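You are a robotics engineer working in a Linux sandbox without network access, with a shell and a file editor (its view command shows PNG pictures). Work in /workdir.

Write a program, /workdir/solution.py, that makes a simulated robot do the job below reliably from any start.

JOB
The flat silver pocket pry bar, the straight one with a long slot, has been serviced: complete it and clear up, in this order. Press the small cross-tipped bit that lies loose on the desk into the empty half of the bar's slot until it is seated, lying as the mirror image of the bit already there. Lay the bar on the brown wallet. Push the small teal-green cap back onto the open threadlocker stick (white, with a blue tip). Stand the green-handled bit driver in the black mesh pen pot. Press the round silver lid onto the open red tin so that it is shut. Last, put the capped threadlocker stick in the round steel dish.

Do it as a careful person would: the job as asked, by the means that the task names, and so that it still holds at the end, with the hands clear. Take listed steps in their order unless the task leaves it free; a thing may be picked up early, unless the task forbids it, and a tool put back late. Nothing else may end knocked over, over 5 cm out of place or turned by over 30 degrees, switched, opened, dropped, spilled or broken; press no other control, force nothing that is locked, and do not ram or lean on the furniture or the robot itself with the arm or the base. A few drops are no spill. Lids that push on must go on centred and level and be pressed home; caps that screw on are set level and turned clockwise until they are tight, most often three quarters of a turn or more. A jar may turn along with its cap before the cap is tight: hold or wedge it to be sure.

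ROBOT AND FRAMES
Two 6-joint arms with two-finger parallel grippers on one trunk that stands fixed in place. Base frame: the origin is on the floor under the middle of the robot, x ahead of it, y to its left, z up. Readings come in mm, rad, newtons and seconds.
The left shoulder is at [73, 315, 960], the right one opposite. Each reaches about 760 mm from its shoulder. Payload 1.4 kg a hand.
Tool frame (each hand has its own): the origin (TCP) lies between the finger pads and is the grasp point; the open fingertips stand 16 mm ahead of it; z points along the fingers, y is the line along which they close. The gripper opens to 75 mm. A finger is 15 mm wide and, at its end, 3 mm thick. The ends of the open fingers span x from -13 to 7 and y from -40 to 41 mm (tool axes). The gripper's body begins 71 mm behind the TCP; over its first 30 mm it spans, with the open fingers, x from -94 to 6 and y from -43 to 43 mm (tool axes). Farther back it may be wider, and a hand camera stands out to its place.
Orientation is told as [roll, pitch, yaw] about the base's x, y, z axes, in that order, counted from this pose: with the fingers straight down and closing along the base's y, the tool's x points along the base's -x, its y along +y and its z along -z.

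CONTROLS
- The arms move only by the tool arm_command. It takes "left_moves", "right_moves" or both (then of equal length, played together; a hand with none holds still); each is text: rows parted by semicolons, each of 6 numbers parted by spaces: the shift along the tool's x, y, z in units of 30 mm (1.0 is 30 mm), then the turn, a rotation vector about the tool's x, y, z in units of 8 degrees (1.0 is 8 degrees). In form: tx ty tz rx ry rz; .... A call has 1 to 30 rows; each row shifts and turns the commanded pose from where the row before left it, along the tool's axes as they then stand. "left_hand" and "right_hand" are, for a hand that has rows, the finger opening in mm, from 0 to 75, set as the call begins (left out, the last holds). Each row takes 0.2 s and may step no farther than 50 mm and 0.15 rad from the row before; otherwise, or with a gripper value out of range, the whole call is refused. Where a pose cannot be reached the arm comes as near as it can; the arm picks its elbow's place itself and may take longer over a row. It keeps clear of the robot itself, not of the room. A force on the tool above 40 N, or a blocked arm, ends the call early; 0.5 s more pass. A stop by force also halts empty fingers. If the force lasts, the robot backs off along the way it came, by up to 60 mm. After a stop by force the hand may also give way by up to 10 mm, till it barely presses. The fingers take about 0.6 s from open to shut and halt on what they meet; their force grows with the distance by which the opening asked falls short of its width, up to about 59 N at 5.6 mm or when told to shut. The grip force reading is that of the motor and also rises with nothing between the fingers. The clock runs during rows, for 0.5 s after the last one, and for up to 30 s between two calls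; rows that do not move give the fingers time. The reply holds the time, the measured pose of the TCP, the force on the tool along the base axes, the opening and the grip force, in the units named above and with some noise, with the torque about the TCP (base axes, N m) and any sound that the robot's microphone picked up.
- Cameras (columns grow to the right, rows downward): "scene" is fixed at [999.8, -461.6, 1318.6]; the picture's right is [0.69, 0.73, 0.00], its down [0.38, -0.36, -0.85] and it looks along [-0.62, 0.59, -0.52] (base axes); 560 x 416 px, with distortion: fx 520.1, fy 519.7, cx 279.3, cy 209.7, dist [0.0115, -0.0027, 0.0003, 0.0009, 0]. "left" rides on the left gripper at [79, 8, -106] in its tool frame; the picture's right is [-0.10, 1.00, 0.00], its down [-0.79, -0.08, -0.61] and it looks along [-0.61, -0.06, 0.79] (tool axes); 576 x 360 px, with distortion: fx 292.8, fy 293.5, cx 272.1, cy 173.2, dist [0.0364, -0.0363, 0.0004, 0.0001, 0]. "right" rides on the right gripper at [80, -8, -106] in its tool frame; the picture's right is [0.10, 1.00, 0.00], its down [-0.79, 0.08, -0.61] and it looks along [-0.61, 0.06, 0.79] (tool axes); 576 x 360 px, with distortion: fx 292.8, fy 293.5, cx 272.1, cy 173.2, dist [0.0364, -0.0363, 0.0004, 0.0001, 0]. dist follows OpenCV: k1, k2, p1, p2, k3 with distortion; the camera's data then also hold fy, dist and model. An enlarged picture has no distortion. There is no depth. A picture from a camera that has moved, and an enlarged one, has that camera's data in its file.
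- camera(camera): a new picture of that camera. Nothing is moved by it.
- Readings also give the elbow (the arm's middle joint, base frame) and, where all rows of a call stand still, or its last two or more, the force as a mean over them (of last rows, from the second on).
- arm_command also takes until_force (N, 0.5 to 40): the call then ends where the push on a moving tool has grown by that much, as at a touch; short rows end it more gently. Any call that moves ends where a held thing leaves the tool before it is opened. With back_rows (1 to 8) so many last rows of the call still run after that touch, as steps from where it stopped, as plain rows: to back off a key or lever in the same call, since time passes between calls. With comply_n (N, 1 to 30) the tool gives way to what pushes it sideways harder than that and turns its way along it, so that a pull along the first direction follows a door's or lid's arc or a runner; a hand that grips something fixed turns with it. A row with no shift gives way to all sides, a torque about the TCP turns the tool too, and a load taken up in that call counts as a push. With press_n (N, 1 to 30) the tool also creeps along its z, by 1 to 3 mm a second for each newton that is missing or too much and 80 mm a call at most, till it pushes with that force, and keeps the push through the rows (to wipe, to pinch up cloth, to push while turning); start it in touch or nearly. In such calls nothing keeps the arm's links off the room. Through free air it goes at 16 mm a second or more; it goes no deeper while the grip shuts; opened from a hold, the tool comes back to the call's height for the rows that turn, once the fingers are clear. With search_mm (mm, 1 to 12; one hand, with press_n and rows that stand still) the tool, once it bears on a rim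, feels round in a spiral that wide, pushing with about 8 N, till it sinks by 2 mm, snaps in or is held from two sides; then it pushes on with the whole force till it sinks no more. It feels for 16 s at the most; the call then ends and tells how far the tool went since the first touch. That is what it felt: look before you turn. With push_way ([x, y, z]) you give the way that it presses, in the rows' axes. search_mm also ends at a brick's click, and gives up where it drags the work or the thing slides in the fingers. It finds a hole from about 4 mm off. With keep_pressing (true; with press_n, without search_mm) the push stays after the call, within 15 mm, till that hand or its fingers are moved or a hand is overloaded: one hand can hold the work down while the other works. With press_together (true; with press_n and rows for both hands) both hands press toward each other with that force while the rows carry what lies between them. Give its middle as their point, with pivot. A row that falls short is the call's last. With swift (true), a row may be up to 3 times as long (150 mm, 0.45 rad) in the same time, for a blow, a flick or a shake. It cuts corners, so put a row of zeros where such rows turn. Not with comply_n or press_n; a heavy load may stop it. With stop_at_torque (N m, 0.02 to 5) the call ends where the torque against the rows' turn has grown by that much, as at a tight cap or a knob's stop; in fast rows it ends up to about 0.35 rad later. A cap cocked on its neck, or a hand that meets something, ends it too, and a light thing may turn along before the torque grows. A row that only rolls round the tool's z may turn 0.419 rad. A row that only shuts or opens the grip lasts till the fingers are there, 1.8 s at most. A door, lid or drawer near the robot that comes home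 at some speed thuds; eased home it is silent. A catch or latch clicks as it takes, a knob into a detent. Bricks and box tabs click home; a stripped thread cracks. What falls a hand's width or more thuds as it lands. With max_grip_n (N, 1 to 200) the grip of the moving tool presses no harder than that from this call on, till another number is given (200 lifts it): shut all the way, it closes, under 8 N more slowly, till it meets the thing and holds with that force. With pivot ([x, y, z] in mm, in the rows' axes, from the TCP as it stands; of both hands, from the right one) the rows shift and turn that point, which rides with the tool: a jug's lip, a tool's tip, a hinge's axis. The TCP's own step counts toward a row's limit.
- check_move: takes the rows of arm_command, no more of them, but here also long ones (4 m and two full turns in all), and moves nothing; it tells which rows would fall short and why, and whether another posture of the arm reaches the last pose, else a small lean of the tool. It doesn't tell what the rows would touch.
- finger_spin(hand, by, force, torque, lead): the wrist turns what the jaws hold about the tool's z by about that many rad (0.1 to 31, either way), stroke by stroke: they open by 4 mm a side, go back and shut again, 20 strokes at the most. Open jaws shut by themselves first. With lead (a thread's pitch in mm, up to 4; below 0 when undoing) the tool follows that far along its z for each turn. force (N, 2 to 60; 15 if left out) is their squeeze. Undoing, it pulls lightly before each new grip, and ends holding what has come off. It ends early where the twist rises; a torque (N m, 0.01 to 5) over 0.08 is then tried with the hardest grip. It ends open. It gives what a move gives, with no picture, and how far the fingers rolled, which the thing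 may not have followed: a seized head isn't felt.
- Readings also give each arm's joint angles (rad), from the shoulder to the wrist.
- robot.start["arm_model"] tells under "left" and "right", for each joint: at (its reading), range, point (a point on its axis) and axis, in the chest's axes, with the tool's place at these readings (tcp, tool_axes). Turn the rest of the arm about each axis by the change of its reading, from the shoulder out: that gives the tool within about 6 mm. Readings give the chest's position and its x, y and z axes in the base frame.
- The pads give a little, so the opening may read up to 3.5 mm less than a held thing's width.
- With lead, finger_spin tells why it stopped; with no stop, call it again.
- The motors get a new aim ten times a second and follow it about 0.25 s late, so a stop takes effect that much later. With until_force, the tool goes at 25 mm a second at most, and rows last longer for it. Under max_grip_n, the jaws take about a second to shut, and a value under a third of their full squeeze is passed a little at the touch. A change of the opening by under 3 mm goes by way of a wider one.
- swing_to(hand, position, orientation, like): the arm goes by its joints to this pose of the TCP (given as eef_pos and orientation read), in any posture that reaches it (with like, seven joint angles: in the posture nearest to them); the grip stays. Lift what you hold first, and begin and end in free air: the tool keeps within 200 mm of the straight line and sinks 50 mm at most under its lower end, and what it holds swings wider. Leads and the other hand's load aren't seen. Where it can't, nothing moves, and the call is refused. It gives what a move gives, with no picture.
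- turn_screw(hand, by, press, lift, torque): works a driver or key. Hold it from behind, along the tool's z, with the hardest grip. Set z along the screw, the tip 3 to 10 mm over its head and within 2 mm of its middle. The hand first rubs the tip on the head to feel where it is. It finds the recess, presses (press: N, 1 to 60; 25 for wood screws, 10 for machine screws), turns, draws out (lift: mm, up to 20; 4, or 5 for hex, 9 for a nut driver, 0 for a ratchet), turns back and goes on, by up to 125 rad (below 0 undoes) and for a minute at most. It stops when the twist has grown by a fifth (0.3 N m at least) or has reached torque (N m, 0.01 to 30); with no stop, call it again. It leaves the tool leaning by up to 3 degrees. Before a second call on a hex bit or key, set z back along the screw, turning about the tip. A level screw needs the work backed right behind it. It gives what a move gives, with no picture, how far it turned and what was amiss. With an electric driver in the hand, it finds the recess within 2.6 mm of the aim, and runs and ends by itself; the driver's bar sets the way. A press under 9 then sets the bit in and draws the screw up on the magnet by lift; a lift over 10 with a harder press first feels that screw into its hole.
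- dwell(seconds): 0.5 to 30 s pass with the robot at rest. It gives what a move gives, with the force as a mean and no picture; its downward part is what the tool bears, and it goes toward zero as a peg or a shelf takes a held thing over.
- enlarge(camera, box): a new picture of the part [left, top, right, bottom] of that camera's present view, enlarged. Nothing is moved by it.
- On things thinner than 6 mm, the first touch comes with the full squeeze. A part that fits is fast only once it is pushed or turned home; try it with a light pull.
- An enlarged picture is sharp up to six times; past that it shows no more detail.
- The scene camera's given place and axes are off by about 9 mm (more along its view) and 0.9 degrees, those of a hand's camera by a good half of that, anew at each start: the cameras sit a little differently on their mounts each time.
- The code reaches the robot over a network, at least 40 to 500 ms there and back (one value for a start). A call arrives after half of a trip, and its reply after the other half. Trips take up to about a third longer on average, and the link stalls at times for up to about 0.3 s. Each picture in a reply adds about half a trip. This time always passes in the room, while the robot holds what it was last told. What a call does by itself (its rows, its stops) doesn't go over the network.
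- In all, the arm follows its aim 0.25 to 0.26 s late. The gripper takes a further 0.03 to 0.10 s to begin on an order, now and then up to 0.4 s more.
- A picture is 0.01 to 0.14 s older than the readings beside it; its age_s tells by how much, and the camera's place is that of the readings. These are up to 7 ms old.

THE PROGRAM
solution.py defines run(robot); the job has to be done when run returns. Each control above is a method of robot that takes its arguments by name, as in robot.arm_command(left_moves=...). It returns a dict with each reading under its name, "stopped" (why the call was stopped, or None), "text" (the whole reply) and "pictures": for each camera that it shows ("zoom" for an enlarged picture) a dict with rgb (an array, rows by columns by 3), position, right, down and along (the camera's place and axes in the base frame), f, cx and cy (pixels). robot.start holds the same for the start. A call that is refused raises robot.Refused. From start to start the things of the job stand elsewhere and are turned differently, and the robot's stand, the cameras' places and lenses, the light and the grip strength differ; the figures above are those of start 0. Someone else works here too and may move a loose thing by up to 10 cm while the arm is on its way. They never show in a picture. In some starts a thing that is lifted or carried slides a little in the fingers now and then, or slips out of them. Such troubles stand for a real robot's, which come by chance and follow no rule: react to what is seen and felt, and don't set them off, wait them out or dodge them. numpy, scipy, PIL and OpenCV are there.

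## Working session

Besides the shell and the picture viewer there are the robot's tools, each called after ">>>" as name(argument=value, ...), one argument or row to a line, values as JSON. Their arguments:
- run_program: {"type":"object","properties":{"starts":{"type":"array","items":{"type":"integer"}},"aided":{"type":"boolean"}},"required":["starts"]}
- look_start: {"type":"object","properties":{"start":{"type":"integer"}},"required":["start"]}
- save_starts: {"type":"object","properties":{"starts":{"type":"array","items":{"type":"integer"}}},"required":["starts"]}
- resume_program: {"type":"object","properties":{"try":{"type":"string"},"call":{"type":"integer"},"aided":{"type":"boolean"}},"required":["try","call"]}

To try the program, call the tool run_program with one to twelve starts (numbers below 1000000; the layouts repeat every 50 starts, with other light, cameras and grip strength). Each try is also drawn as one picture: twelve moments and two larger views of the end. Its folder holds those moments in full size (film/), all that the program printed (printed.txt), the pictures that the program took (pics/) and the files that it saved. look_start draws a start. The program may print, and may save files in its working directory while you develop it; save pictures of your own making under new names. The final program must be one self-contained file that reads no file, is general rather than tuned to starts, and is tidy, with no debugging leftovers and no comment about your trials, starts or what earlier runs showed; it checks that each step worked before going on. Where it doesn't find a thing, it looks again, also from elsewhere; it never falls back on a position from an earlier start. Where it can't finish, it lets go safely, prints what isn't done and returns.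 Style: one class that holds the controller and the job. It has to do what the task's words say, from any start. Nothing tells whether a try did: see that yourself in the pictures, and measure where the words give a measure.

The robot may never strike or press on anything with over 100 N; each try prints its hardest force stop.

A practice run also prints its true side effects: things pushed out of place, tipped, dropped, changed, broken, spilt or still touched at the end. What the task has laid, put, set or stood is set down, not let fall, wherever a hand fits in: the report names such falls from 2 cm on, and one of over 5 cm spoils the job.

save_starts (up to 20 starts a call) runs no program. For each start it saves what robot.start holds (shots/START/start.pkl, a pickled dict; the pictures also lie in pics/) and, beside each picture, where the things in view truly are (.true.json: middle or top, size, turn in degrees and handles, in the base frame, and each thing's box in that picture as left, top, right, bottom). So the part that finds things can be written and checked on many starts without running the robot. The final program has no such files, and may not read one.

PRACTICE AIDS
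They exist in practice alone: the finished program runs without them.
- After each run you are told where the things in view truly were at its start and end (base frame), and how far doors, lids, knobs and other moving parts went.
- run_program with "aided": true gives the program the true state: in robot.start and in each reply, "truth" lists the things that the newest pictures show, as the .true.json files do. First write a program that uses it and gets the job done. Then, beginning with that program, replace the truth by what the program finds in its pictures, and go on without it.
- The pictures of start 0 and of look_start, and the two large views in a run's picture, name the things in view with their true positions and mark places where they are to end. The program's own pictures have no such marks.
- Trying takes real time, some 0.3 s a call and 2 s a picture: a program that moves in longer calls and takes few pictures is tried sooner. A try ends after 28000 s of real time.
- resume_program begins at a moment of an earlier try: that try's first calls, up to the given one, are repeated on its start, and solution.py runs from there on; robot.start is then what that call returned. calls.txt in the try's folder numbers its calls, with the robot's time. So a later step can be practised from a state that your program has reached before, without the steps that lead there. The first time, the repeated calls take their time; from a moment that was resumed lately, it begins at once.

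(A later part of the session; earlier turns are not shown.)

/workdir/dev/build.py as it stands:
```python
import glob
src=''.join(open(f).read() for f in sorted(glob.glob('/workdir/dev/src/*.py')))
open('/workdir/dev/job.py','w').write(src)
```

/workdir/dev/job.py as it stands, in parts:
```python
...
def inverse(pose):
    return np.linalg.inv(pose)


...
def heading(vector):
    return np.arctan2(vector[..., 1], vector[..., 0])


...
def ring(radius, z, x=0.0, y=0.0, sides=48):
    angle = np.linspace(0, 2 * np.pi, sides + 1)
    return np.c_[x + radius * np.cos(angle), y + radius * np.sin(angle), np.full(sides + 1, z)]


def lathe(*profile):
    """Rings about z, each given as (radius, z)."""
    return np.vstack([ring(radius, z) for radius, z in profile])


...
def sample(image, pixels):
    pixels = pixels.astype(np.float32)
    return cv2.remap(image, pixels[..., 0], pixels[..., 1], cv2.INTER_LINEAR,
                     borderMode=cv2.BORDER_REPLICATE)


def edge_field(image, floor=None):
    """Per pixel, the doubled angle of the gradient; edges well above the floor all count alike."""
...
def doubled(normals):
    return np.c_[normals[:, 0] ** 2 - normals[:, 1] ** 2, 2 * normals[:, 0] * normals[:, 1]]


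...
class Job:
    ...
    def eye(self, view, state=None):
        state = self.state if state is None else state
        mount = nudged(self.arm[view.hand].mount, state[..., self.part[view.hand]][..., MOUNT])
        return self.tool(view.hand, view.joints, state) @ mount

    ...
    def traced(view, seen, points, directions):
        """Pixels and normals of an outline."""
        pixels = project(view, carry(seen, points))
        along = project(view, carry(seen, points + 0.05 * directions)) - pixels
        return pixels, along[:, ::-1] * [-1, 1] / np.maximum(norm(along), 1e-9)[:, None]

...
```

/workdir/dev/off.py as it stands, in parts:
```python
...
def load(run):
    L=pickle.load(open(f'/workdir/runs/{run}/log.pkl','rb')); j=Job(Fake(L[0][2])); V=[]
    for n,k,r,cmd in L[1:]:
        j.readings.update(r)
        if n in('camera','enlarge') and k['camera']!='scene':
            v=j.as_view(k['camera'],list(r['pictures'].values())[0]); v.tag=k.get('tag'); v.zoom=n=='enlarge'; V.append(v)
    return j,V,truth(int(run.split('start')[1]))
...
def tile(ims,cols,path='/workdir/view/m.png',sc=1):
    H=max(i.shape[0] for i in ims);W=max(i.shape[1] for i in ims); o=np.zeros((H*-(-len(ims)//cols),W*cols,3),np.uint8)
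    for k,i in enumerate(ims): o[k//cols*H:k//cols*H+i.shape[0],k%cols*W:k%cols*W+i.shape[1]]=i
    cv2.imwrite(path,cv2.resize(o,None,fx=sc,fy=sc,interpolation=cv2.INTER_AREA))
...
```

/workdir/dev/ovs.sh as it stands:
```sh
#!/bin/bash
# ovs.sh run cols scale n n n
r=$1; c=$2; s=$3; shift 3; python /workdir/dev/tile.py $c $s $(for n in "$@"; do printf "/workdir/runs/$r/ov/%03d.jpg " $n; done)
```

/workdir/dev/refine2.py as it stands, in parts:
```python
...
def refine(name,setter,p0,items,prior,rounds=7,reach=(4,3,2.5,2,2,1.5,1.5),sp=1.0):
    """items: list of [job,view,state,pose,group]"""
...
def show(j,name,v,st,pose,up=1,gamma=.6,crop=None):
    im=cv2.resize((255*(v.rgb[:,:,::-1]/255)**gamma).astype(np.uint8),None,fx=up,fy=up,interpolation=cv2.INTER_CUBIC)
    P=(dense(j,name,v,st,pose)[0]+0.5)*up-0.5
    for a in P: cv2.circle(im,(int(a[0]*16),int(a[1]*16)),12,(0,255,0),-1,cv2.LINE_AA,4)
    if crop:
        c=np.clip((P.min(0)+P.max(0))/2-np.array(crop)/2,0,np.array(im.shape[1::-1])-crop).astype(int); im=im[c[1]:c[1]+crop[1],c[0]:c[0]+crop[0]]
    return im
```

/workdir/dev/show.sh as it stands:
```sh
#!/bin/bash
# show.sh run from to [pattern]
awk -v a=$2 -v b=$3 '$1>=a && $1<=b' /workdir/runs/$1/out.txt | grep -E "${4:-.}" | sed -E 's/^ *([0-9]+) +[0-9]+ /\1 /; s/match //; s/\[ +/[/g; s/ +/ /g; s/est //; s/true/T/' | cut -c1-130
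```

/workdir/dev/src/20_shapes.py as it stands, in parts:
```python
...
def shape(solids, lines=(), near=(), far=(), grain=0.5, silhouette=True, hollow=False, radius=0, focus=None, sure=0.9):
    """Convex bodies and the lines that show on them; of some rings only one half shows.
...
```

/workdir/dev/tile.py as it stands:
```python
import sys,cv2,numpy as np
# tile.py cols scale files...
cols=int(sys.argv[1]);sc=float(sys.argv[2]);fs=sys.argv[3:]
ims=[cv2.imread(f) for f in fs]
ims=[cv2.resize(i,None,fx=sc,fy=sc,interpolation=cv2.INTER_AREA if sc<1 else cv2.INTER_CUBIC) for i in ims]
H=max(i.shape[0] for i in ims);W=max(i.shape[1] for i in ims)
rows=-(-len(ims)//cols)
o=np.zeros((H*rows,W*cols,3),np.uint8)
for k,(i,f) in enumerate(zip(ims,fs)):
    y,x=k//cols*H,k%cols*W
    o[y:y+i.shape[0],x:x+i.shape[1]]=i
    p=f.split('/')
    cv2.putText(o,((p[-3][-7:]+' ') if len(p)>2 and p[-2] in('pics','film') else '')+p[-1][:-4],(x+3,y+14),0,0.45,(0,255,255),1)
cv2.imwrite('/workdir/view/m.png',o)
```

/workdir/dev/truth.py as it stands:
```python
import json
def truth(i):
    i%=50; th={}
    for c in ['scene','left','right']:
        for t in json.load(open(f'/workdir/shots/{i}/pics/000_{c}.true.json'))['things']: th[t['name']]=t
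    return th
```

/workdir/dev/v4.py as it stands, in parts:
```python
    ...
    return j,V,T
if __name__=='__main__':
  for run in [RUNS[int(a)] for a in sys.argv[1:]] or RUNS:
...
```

View /workdir/view/m.png

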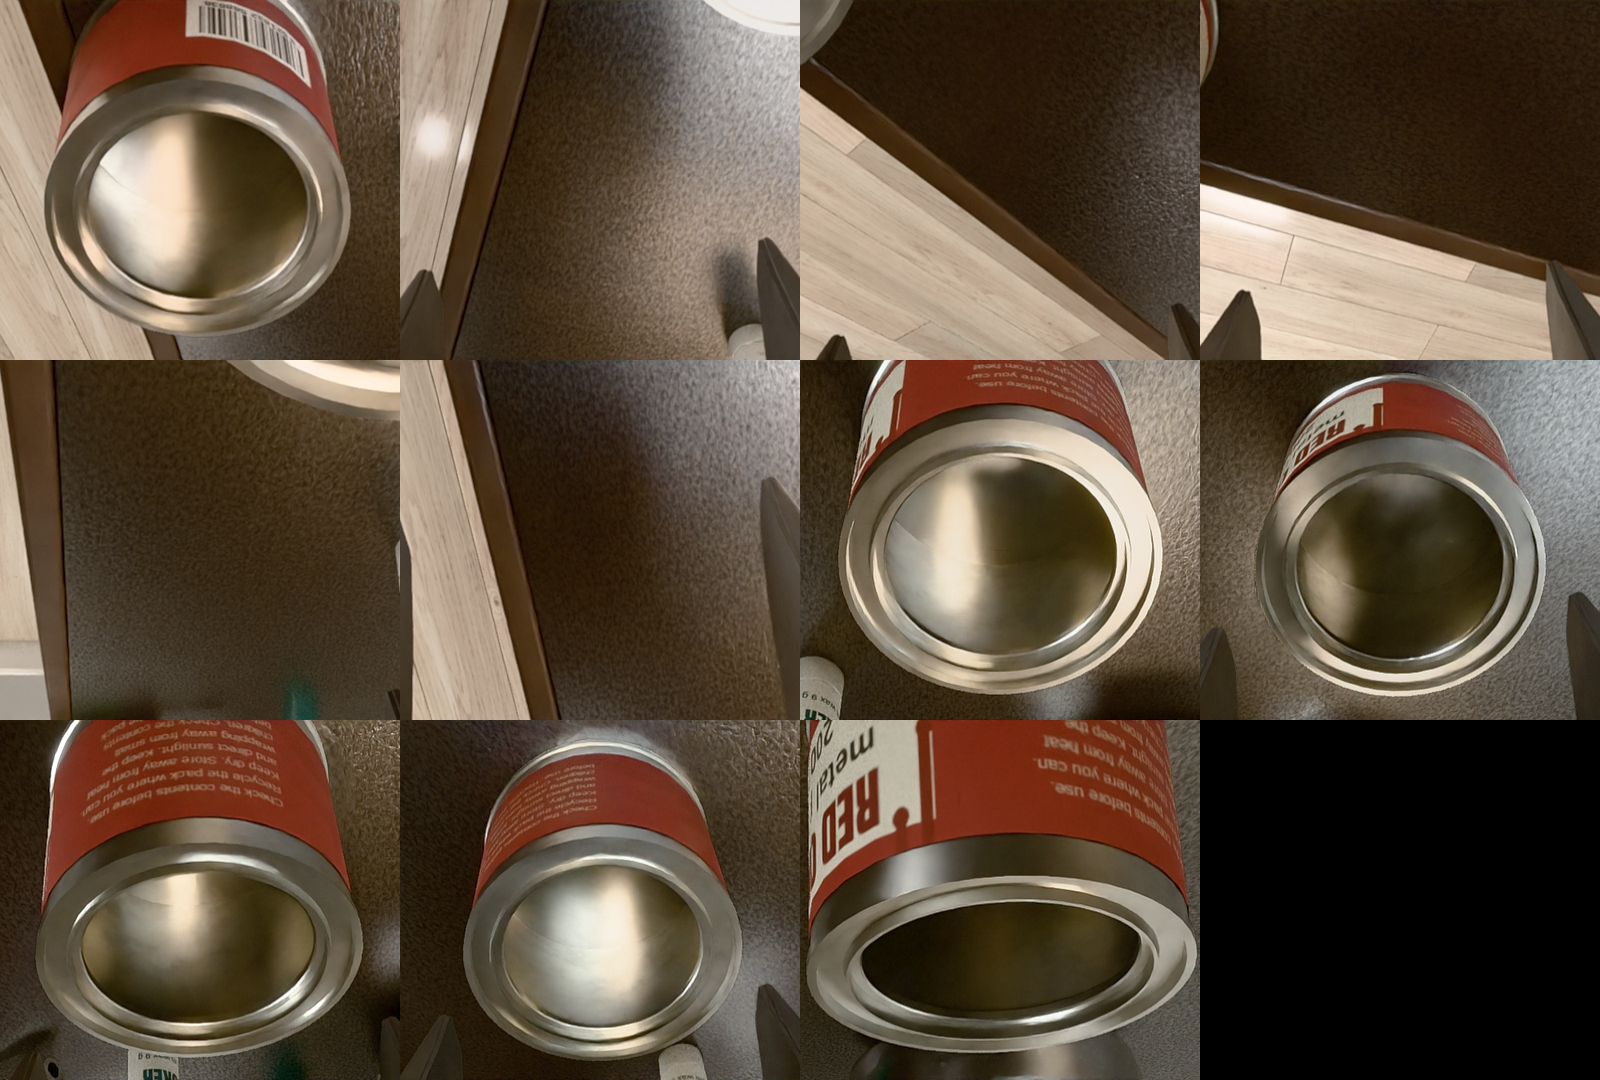

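```bash
cd /workdir/dev; cat off.py | head -40; cat > tin1.py <<'E'
from refine2 import *
from v4 import prep
items=[]
for r in ('019_start8','019_start12'):
    L=pickle.load(open(f'/workdir/runs/{r}/log.pkl','rb'))
    j=Job(SimpleNamespace(start=L[0][2]))
    for k,(v,seen,st,P) in enumerate(pickle.load(open(f'/workdir/runs/{r}/tin.pkl','rb'))):
        if r=='019_start8' and k: break
        v=SimpleNamespace(**v); v.tones=np.sqrt(v.rgb.astype(np.float32)+4); v.fields={}
        items.append([j,v,st,P,len(items)])
def ringmap(poses,Rs=np.arange(25,39.01,.125),Zs=np.arange(44,60.01,.125)):
    out=np.zeros((2,len(Zs),len(Rs)))
    for (j,v,st,_,_),P in zip(items,poses):
        seen=inverse(j.eye(v,st))@P; az=heading(inverse(seen)[:3,3]); F=edge_field(v.tones,3.0)
        for h,a0 in enumerate((az,az+np.pi)):
            a=a0+np.linspace(-1.4,1.4,60); R,Zz,A=np.meshgrid(Rs,Zs,a); p=np.stack([R*np.cos(A),R*np.sin(A),Zz],-1).reshape(-1,3); d=np.stack([-np.sin(A),np.cos(A),0*A],-1).reshape(-1,3)
            px,n=j.traced(v,seen,p,d); s=(sample(F,px.reshape(-1,60,2)).reshape(-1,2)*doubled(n)).sum(1)
            out[h]+=s.reshape(len(Zs),len(Rs),60).mean(-1)/len(items)
    im=np.hstack([cv2.applyColorMap(np.uint8(np.clip(o[::-1],0,.7)*364),cv2.COLORMAP_JET) for o in out]); im=cv2.resize(im,None,fx=5,fy=5,interpolation=0)
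    for z in range(44,61,2): cv2.putText(im,str(z),(0,int((60-z)*40)+5),0,.4,(255,255,255))
    for h in (0,1):
        for r in range(26,39,2): cv2.putText(im,str(r),(int((r-25)*40)+h*len(Rs)*5-5,im.shape[0]-4),0,.4,(255,255,255))
    cv2.imwrite('/workdir/view/m.png',im); return out
if __name__=='__main__': ringmap([it[3] for it in items])
E
python build.py; python tin1.py
```

```text
"""offline helpers"""
import sys; sys.path.insert(0,'/workdir/dev')
import build, pickle, numpy as np, cv2
import job; from job import *
from truth import truth
np.set_printoptions(precision=2,suppress=True,linewidth=200)
NAMES={'bar':'pocket pry bar','bit':'cross bit','wallet':'wallet','cap':'threadlocker cap','stick':'threadlocker stick','driver':'magnetic bit handle','pot':'pen pot','tin':'lever-lid tin','lid':'tin lid','dish':'steel parts dish'}
class Fake:
    def __init__(s,start): s.start=start
def true_pose(T,n):
    t=T[NAMES[n]]; return frame([*t['centre'][:2],DESK],spin(Z*(t['yaw']+(180 if n=='bit' else 0))*DEG))
def load(run):
    L=pickle.load(open(f'/workdir/runs/{run}/log.pkl','rb')); j=Job(Fake(L[0][2])); V=[]
    for n,k,r,cmd in L[1:]:
        j.readings.update(r)
        if n in('camera','enlarge') and k['camera']!='scene':
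            v=j.as_view(k['camera'],list(r['pictures'].values())[0]); v.tag=k.get('tag'); v.zoom=n=='enlarge'; V.append(v)
    return j,V,truth(int(run.split('start')[1]))
def draw(j,v,names,state=None,im=None,col=(0,255,0),up=1):
    state=j.state if state is None else state
    if im is None: im=cv2.resize(v.rgb[:,:,::-1].copy(),None,fx=up,fy=up,interpolation=cv2.INTER_CUBIC)
    for n in names:
        p,d,s=j.outline(n,v,state)
        if len(p):
            u=project(v,carry(inverse(j.eye(v,state))@j.pose(n,state,v),p))
            for a in (u+0.5)*up-0.5: cv2.circle(im,(int(a[0]*16),int(a[1]*16)),10,col,-1,cv2.LINE_AA,4)
    return im
def tile(ims,cols,path='/workdir/view/m.png',sc=1):
    H=max(i.shape[0] for i in ims);W=max(i.shape[1] for i in ims); o=np.zeros((H*-(-len(ims)//cols),W*cols,3),np.uint8)
    for k,i in enumerate(ims): o[k//cols*H:k//cols*H+i.shape[0],k%cols*W:k%cols*W+i.shape[1]]=i
    cv2.imwrite(path,cv2.resize(o,None,fx=sc,fy=sc,interpolation=cv2.INTER_AREA))
def label(im,t): cv2.putText(im,t,(3,14),0,0.45,(0,255,255),1); return im
```

View /workdir/view/m.png

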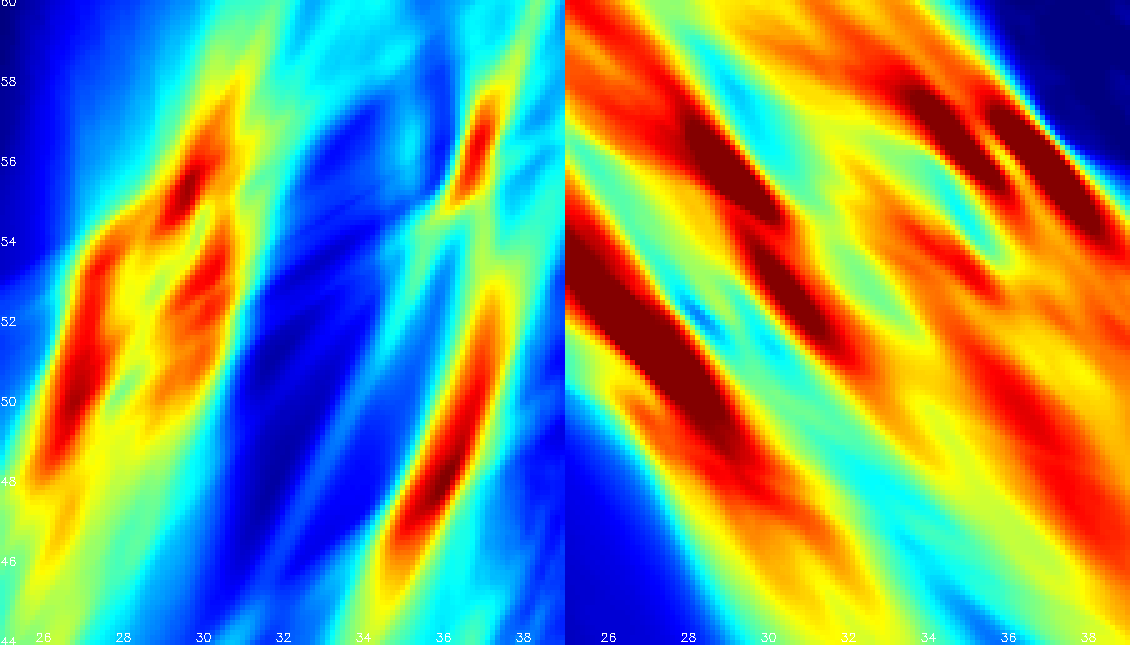

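```bash
cd /workdir/dev; cat > tin2.py <<'E'
from tin1 import *
def setter(p):
    SHAPES['tin']=shape([lathe((37,0),(37,57))],near=[ring(p.Rl,p.Hl),ring(p.Rl,p.Lb),ring(p.Rm,p.Hm),ring(p.Rn,p.Hn)],far=[ring(p.Rt,p.Ht),ring(p.Rf,p.Hf)],silhouette=False,hollow=True,radius=37)
p0=dict(Rl=36,Hl=48,Lb=5,Rm=27.2,Hm=53,Rn=36.9,Hn=56.3,Rt=36.8,Ht=56.3,Rf=27.5,Hf=51)
poses,ch=refine('tin',setter,p0,items,np.r_[1,1,1.,.5*DEG,.5*DEG,.01*DEG],rounds=9,reach=(5,4,3,2.5,2,2,1.5))
for g in ch: print(ch[g][:3],ch[g][3:]/DEG)
ringmap(poses); import shutil; shutil.copy('/workdir/view/m.png','/workdir/view/r.png')
tile([show(it[0],'tin',it[1],it[2],P,1.3,crop=(540,440)) for it,P in zip(items,poses)],3)
E
python tin2.py
```

```text
tin {'Rl': 36.26, 'Hl': 48.36, 'Lb': 6.74, 'Rm': 27.75, 'Hm': 53.29, 'Rn': 37.03, 'Hn': 55.71, 'Rt': 37.0, 'Ht': 55.67, 'Rf': 26.97, 'Hf': 51.07} [0.74 0.74 0.74 0.82 0.78 0.8 ]
[ 0.52 -1.07 -0.76] [-0.29 -0.08  0.  ]
[0.2  0.33 0.32] [ 0.63 -0.09  0.  ]
[-0.98  0.11  1.28] [ 0.47  0.07 -0.  ]
[ 0.47 -0.13  0.22] [ 0.28 -0.47  0.  ]
[ 0.35 -0.24  0.11] [ 0.24 -0.49  0.  ]
[0.29 0.11 0.27] [ 0.35 -0.56  0.  ]
```

View /workdir/view/m.png

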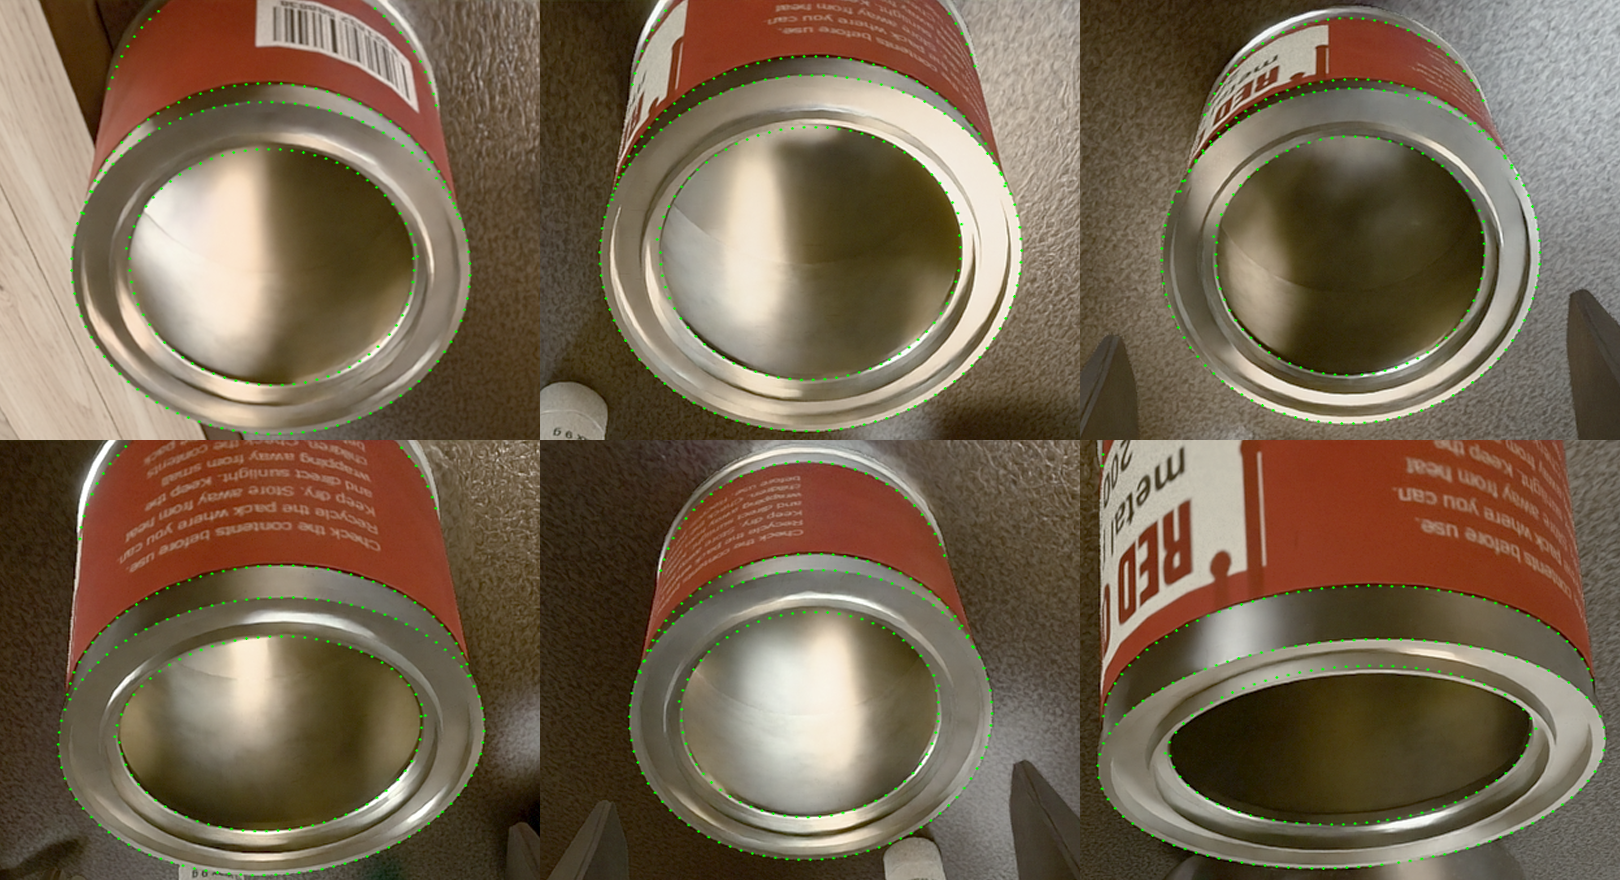

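```bash
cd /workdir; dev/show.sh 018_start8 340 378 | tail -32; dev/show.sh 018_start12 560 585 | tail -22; dev/ovs.sh 019_start8 1 1 29
```

```text
347 [1.2 0.1 2. ] F [0.0, -2.0, 1.1]
348 [-0.2 -0.1 -1.1] F [1.3, -3.0, 0.7]
349 [-0.1 -0.3 -1.4] F [1.8, -3.1, 3.1]
349 descend True
350 [-2.4 -1.5 -2. ] F [-1.8, 3.8, 2.7]
351 [-2.9 -1.9 -3.1] F [-1.6, 4.3, 6.2]
352 [-3.4 -2.3 -3.9] F [-1.5, 3.3, 12.0]
353 [-4.2 -2.8 -4.8] F [-0.2, 3.2, 15.4]
354 [-4.7 -3.2 -5.5] F [-0.2, 1.0, 19.4]
355 [-5.7 -2. -7.1] F [0.8, 0.6, 23.4]
356 [-1.3 -1. -1.6] F [-2.0, 2.3, 0.4]
356 press None
359 l f661 tin sc0.95 q0.74 sh0.34 su3 [326.8 -11.3 788.3] -1 0 T [325 -13 789] 88 0
360 l f648 lid sc0.87 q0.69 sh0.84 su1 [329. -11.2 818.8] -79 0 T [327 -14 818] -128 0
363 settle 1 from [0.9 1.3 -8.7] to [-0.4 -0.1 0.2] [0.1 -0.4 -0. ]
364 [-0.8 1. -0.1] F [-0.1, 0.0, 0.2]
365 [-1.8 1. -2.1] F [0.9, 0.0, 1.1]
366 [-1.5 1. -2.1] F [1.3, -0.9, 2.6]
366 descend True
369 settle 3 from [-1.2 -1.2 -1. ] to [0.1 -0.5 -1. ] [0.5 -0.5 0.1]
370 [-1.8 -0.7 0.1] F [-2.2, 3.6, 3.6]
371 [-2.8 -1.4 -1.1] F [0.1, -1.5, 7.9]
372 [-3. -1.2 -2. ] F [-1.3, 2.7, 10.9]
373 [-3.5 -1.5 -2.9] F [-0.6, 2.8, 15.4]
374 [-4.5 -2.1 -3.9] F [-1.6, 3.7, 20.2]
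375 [-5.5 -2.1 -5.4] F [-0.7, 2.3, 24.0]
376 SOUND snap
376 [-6.8 -0.8 -8.7] F [0.5, 0.4, 27.5]
377 [-1.9 -0.4 -1.1] F [-1.8, 2.6, 2.3]
377 press None
378 STEP put_stick
378 PLAN capped stick left tilt 50 [-4. 4. 52.] 1.2s 
560 [0.7 -0.3 3.3] F [5.2, -0.8, 3.3]
560 descend True
560 RELEASE lid [0.6 -0.4 57.8]
574 settle 9 from [0.8 -0.7 -8.5] to [0.6 -0.6 1.8] [0.6 0.4 -0.3]
575 [-0.4 -0. 1.6] F [5.8, -1.3, 3.0]
576 [-0.8 -0.9 1. ] F [3.7, -0.5, 0.9]
576 descend True
577 [-0.5 1.3 0.7] F [-5.1, 0.8, 3.3]
578 [-0. 2.3 -0.4] F [2.2, -2.0, 8.6]
579 [-0. 2.4 -1.4] F [1.6, -0.6, 12.3]
580 [-0.3 2.6 -2.3] F [-0.8, -0.7, 16.8]
581 [-0.2 3.1 -3.1] F [0.6, -0.5, 21.0]
582 [-1.3 3.1 -4.9] F [-1.9, 0.0, 23.1]
583 SOUND snap
583 [-2.1 3.8 -7.3] F [0.4, -0.9, 28.4]
584 [-1. 0.7 0. ] F [-5.0, 1.7, 1.1]
584 press None
585 STEP put_stick
585 PLAN capped stick left tilt 50 [-5. 3. 52.] 0.7s 
```

View /workdir/view/m.png

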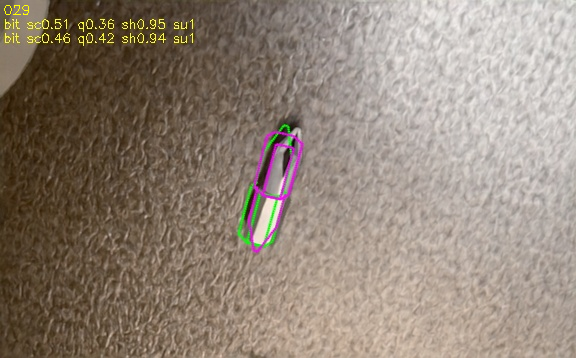

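```bash
cd /workdir; dev/show.sh 018_start8 154 188; dev/ovs.sh 018_start8 3 .8 $(dev/show.sh 018_start8 170 188 'sc0' | cut -d' ' -f1 | uniq | tail -3)
```

```text
154 STEP stand_driver
154 PLAN driver right tilt 10 [-48. 0. 19.] 1.0s 
157 r f658 driver sc0.61 q0.53 sh0.46 su12 [516.3 -191.1 771.5] 71 0 T [516 -202 771] 71 0
157 r f658 driver sc0.65 q0.54 sh0.46 su12 [516.9 -191. 771.5] 71 0 T [516 -202 771] 71 0
158 settle 1 from [0.8 0.8 -29.3] to [1.1 0.1 -0.4] [-0. -0.1 -0.2]
159 r f595 driver sc0.66 q0.62 sh0.43 su5 [516.2 -190.6 771.5] 71 0 T [516 -202 771] 71 0
159 r f595 driver sc0.66 q0.68 sh0.43 su3 [516.4 -189.7 771.5] 71 0 T [516 -202 771] 71 0
160 settle 1 from [1.3 1.3 -27.4] to [0.3 0.5 -0.2] [-0.1 -0.1 -0.1]
161 r f509 driver sc0.65 q0.57 sh0.41 su3 [516.3 -190.3 771.5] 71 0 T [516 -202 771] 71 0
161 r f509 driver sc0.66 q0.65 sh0.41 su1 [516. -189.2 771.5] 72 0 T [516 -202 771] 71 0
162 TAKE driver width 24.8 [45.7 1. 25.4]
164 r f492 driver sc0.64 q0.67 sh0.34 su1 [513.8 -190.3 783.1] 71 1 T [513 -201 782] 70 1
164 r f492 driver sc0.64 q0.71 sh0.34 su1 [513.9 -190.1 784.1] 71 2 T [513 -201 782] 70 1
168 l f995 pot sc0.80 q0.50 sh0.87 su10 [785.7 -254.7 808.5] 2 0 T [786 -260 809] 79 0
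168 l f995 pot sc0.82 q0.49 sh0.88 su9 [787.6 -256.9 808.5] 5 0 T [786 -260 809] 79 0
171 r f506 driver sc0.81 q0.67 sh0.35 su0 [789.2 -255.3 943.1] -7 90 T [788 -264 963] 0 93
180 settle 9 from [-1.3 0.7 -111.7] to [3.8 1.3 8.5] [-0.3 -0.3 -0.6]
181 [-2.3 0.8 -5.8] F [-4.5, -0.3, 1.7]
182 [-2.9 1.3 -5.6] F [-0.1, 0.5, -0.3]
182 descend True
182 RELEASE driver [10.5 1.3 59.5]
188 STEP shut_tin
188 PLAN lid left tilt 5 [0. -0. 19.] 0.4s 
```

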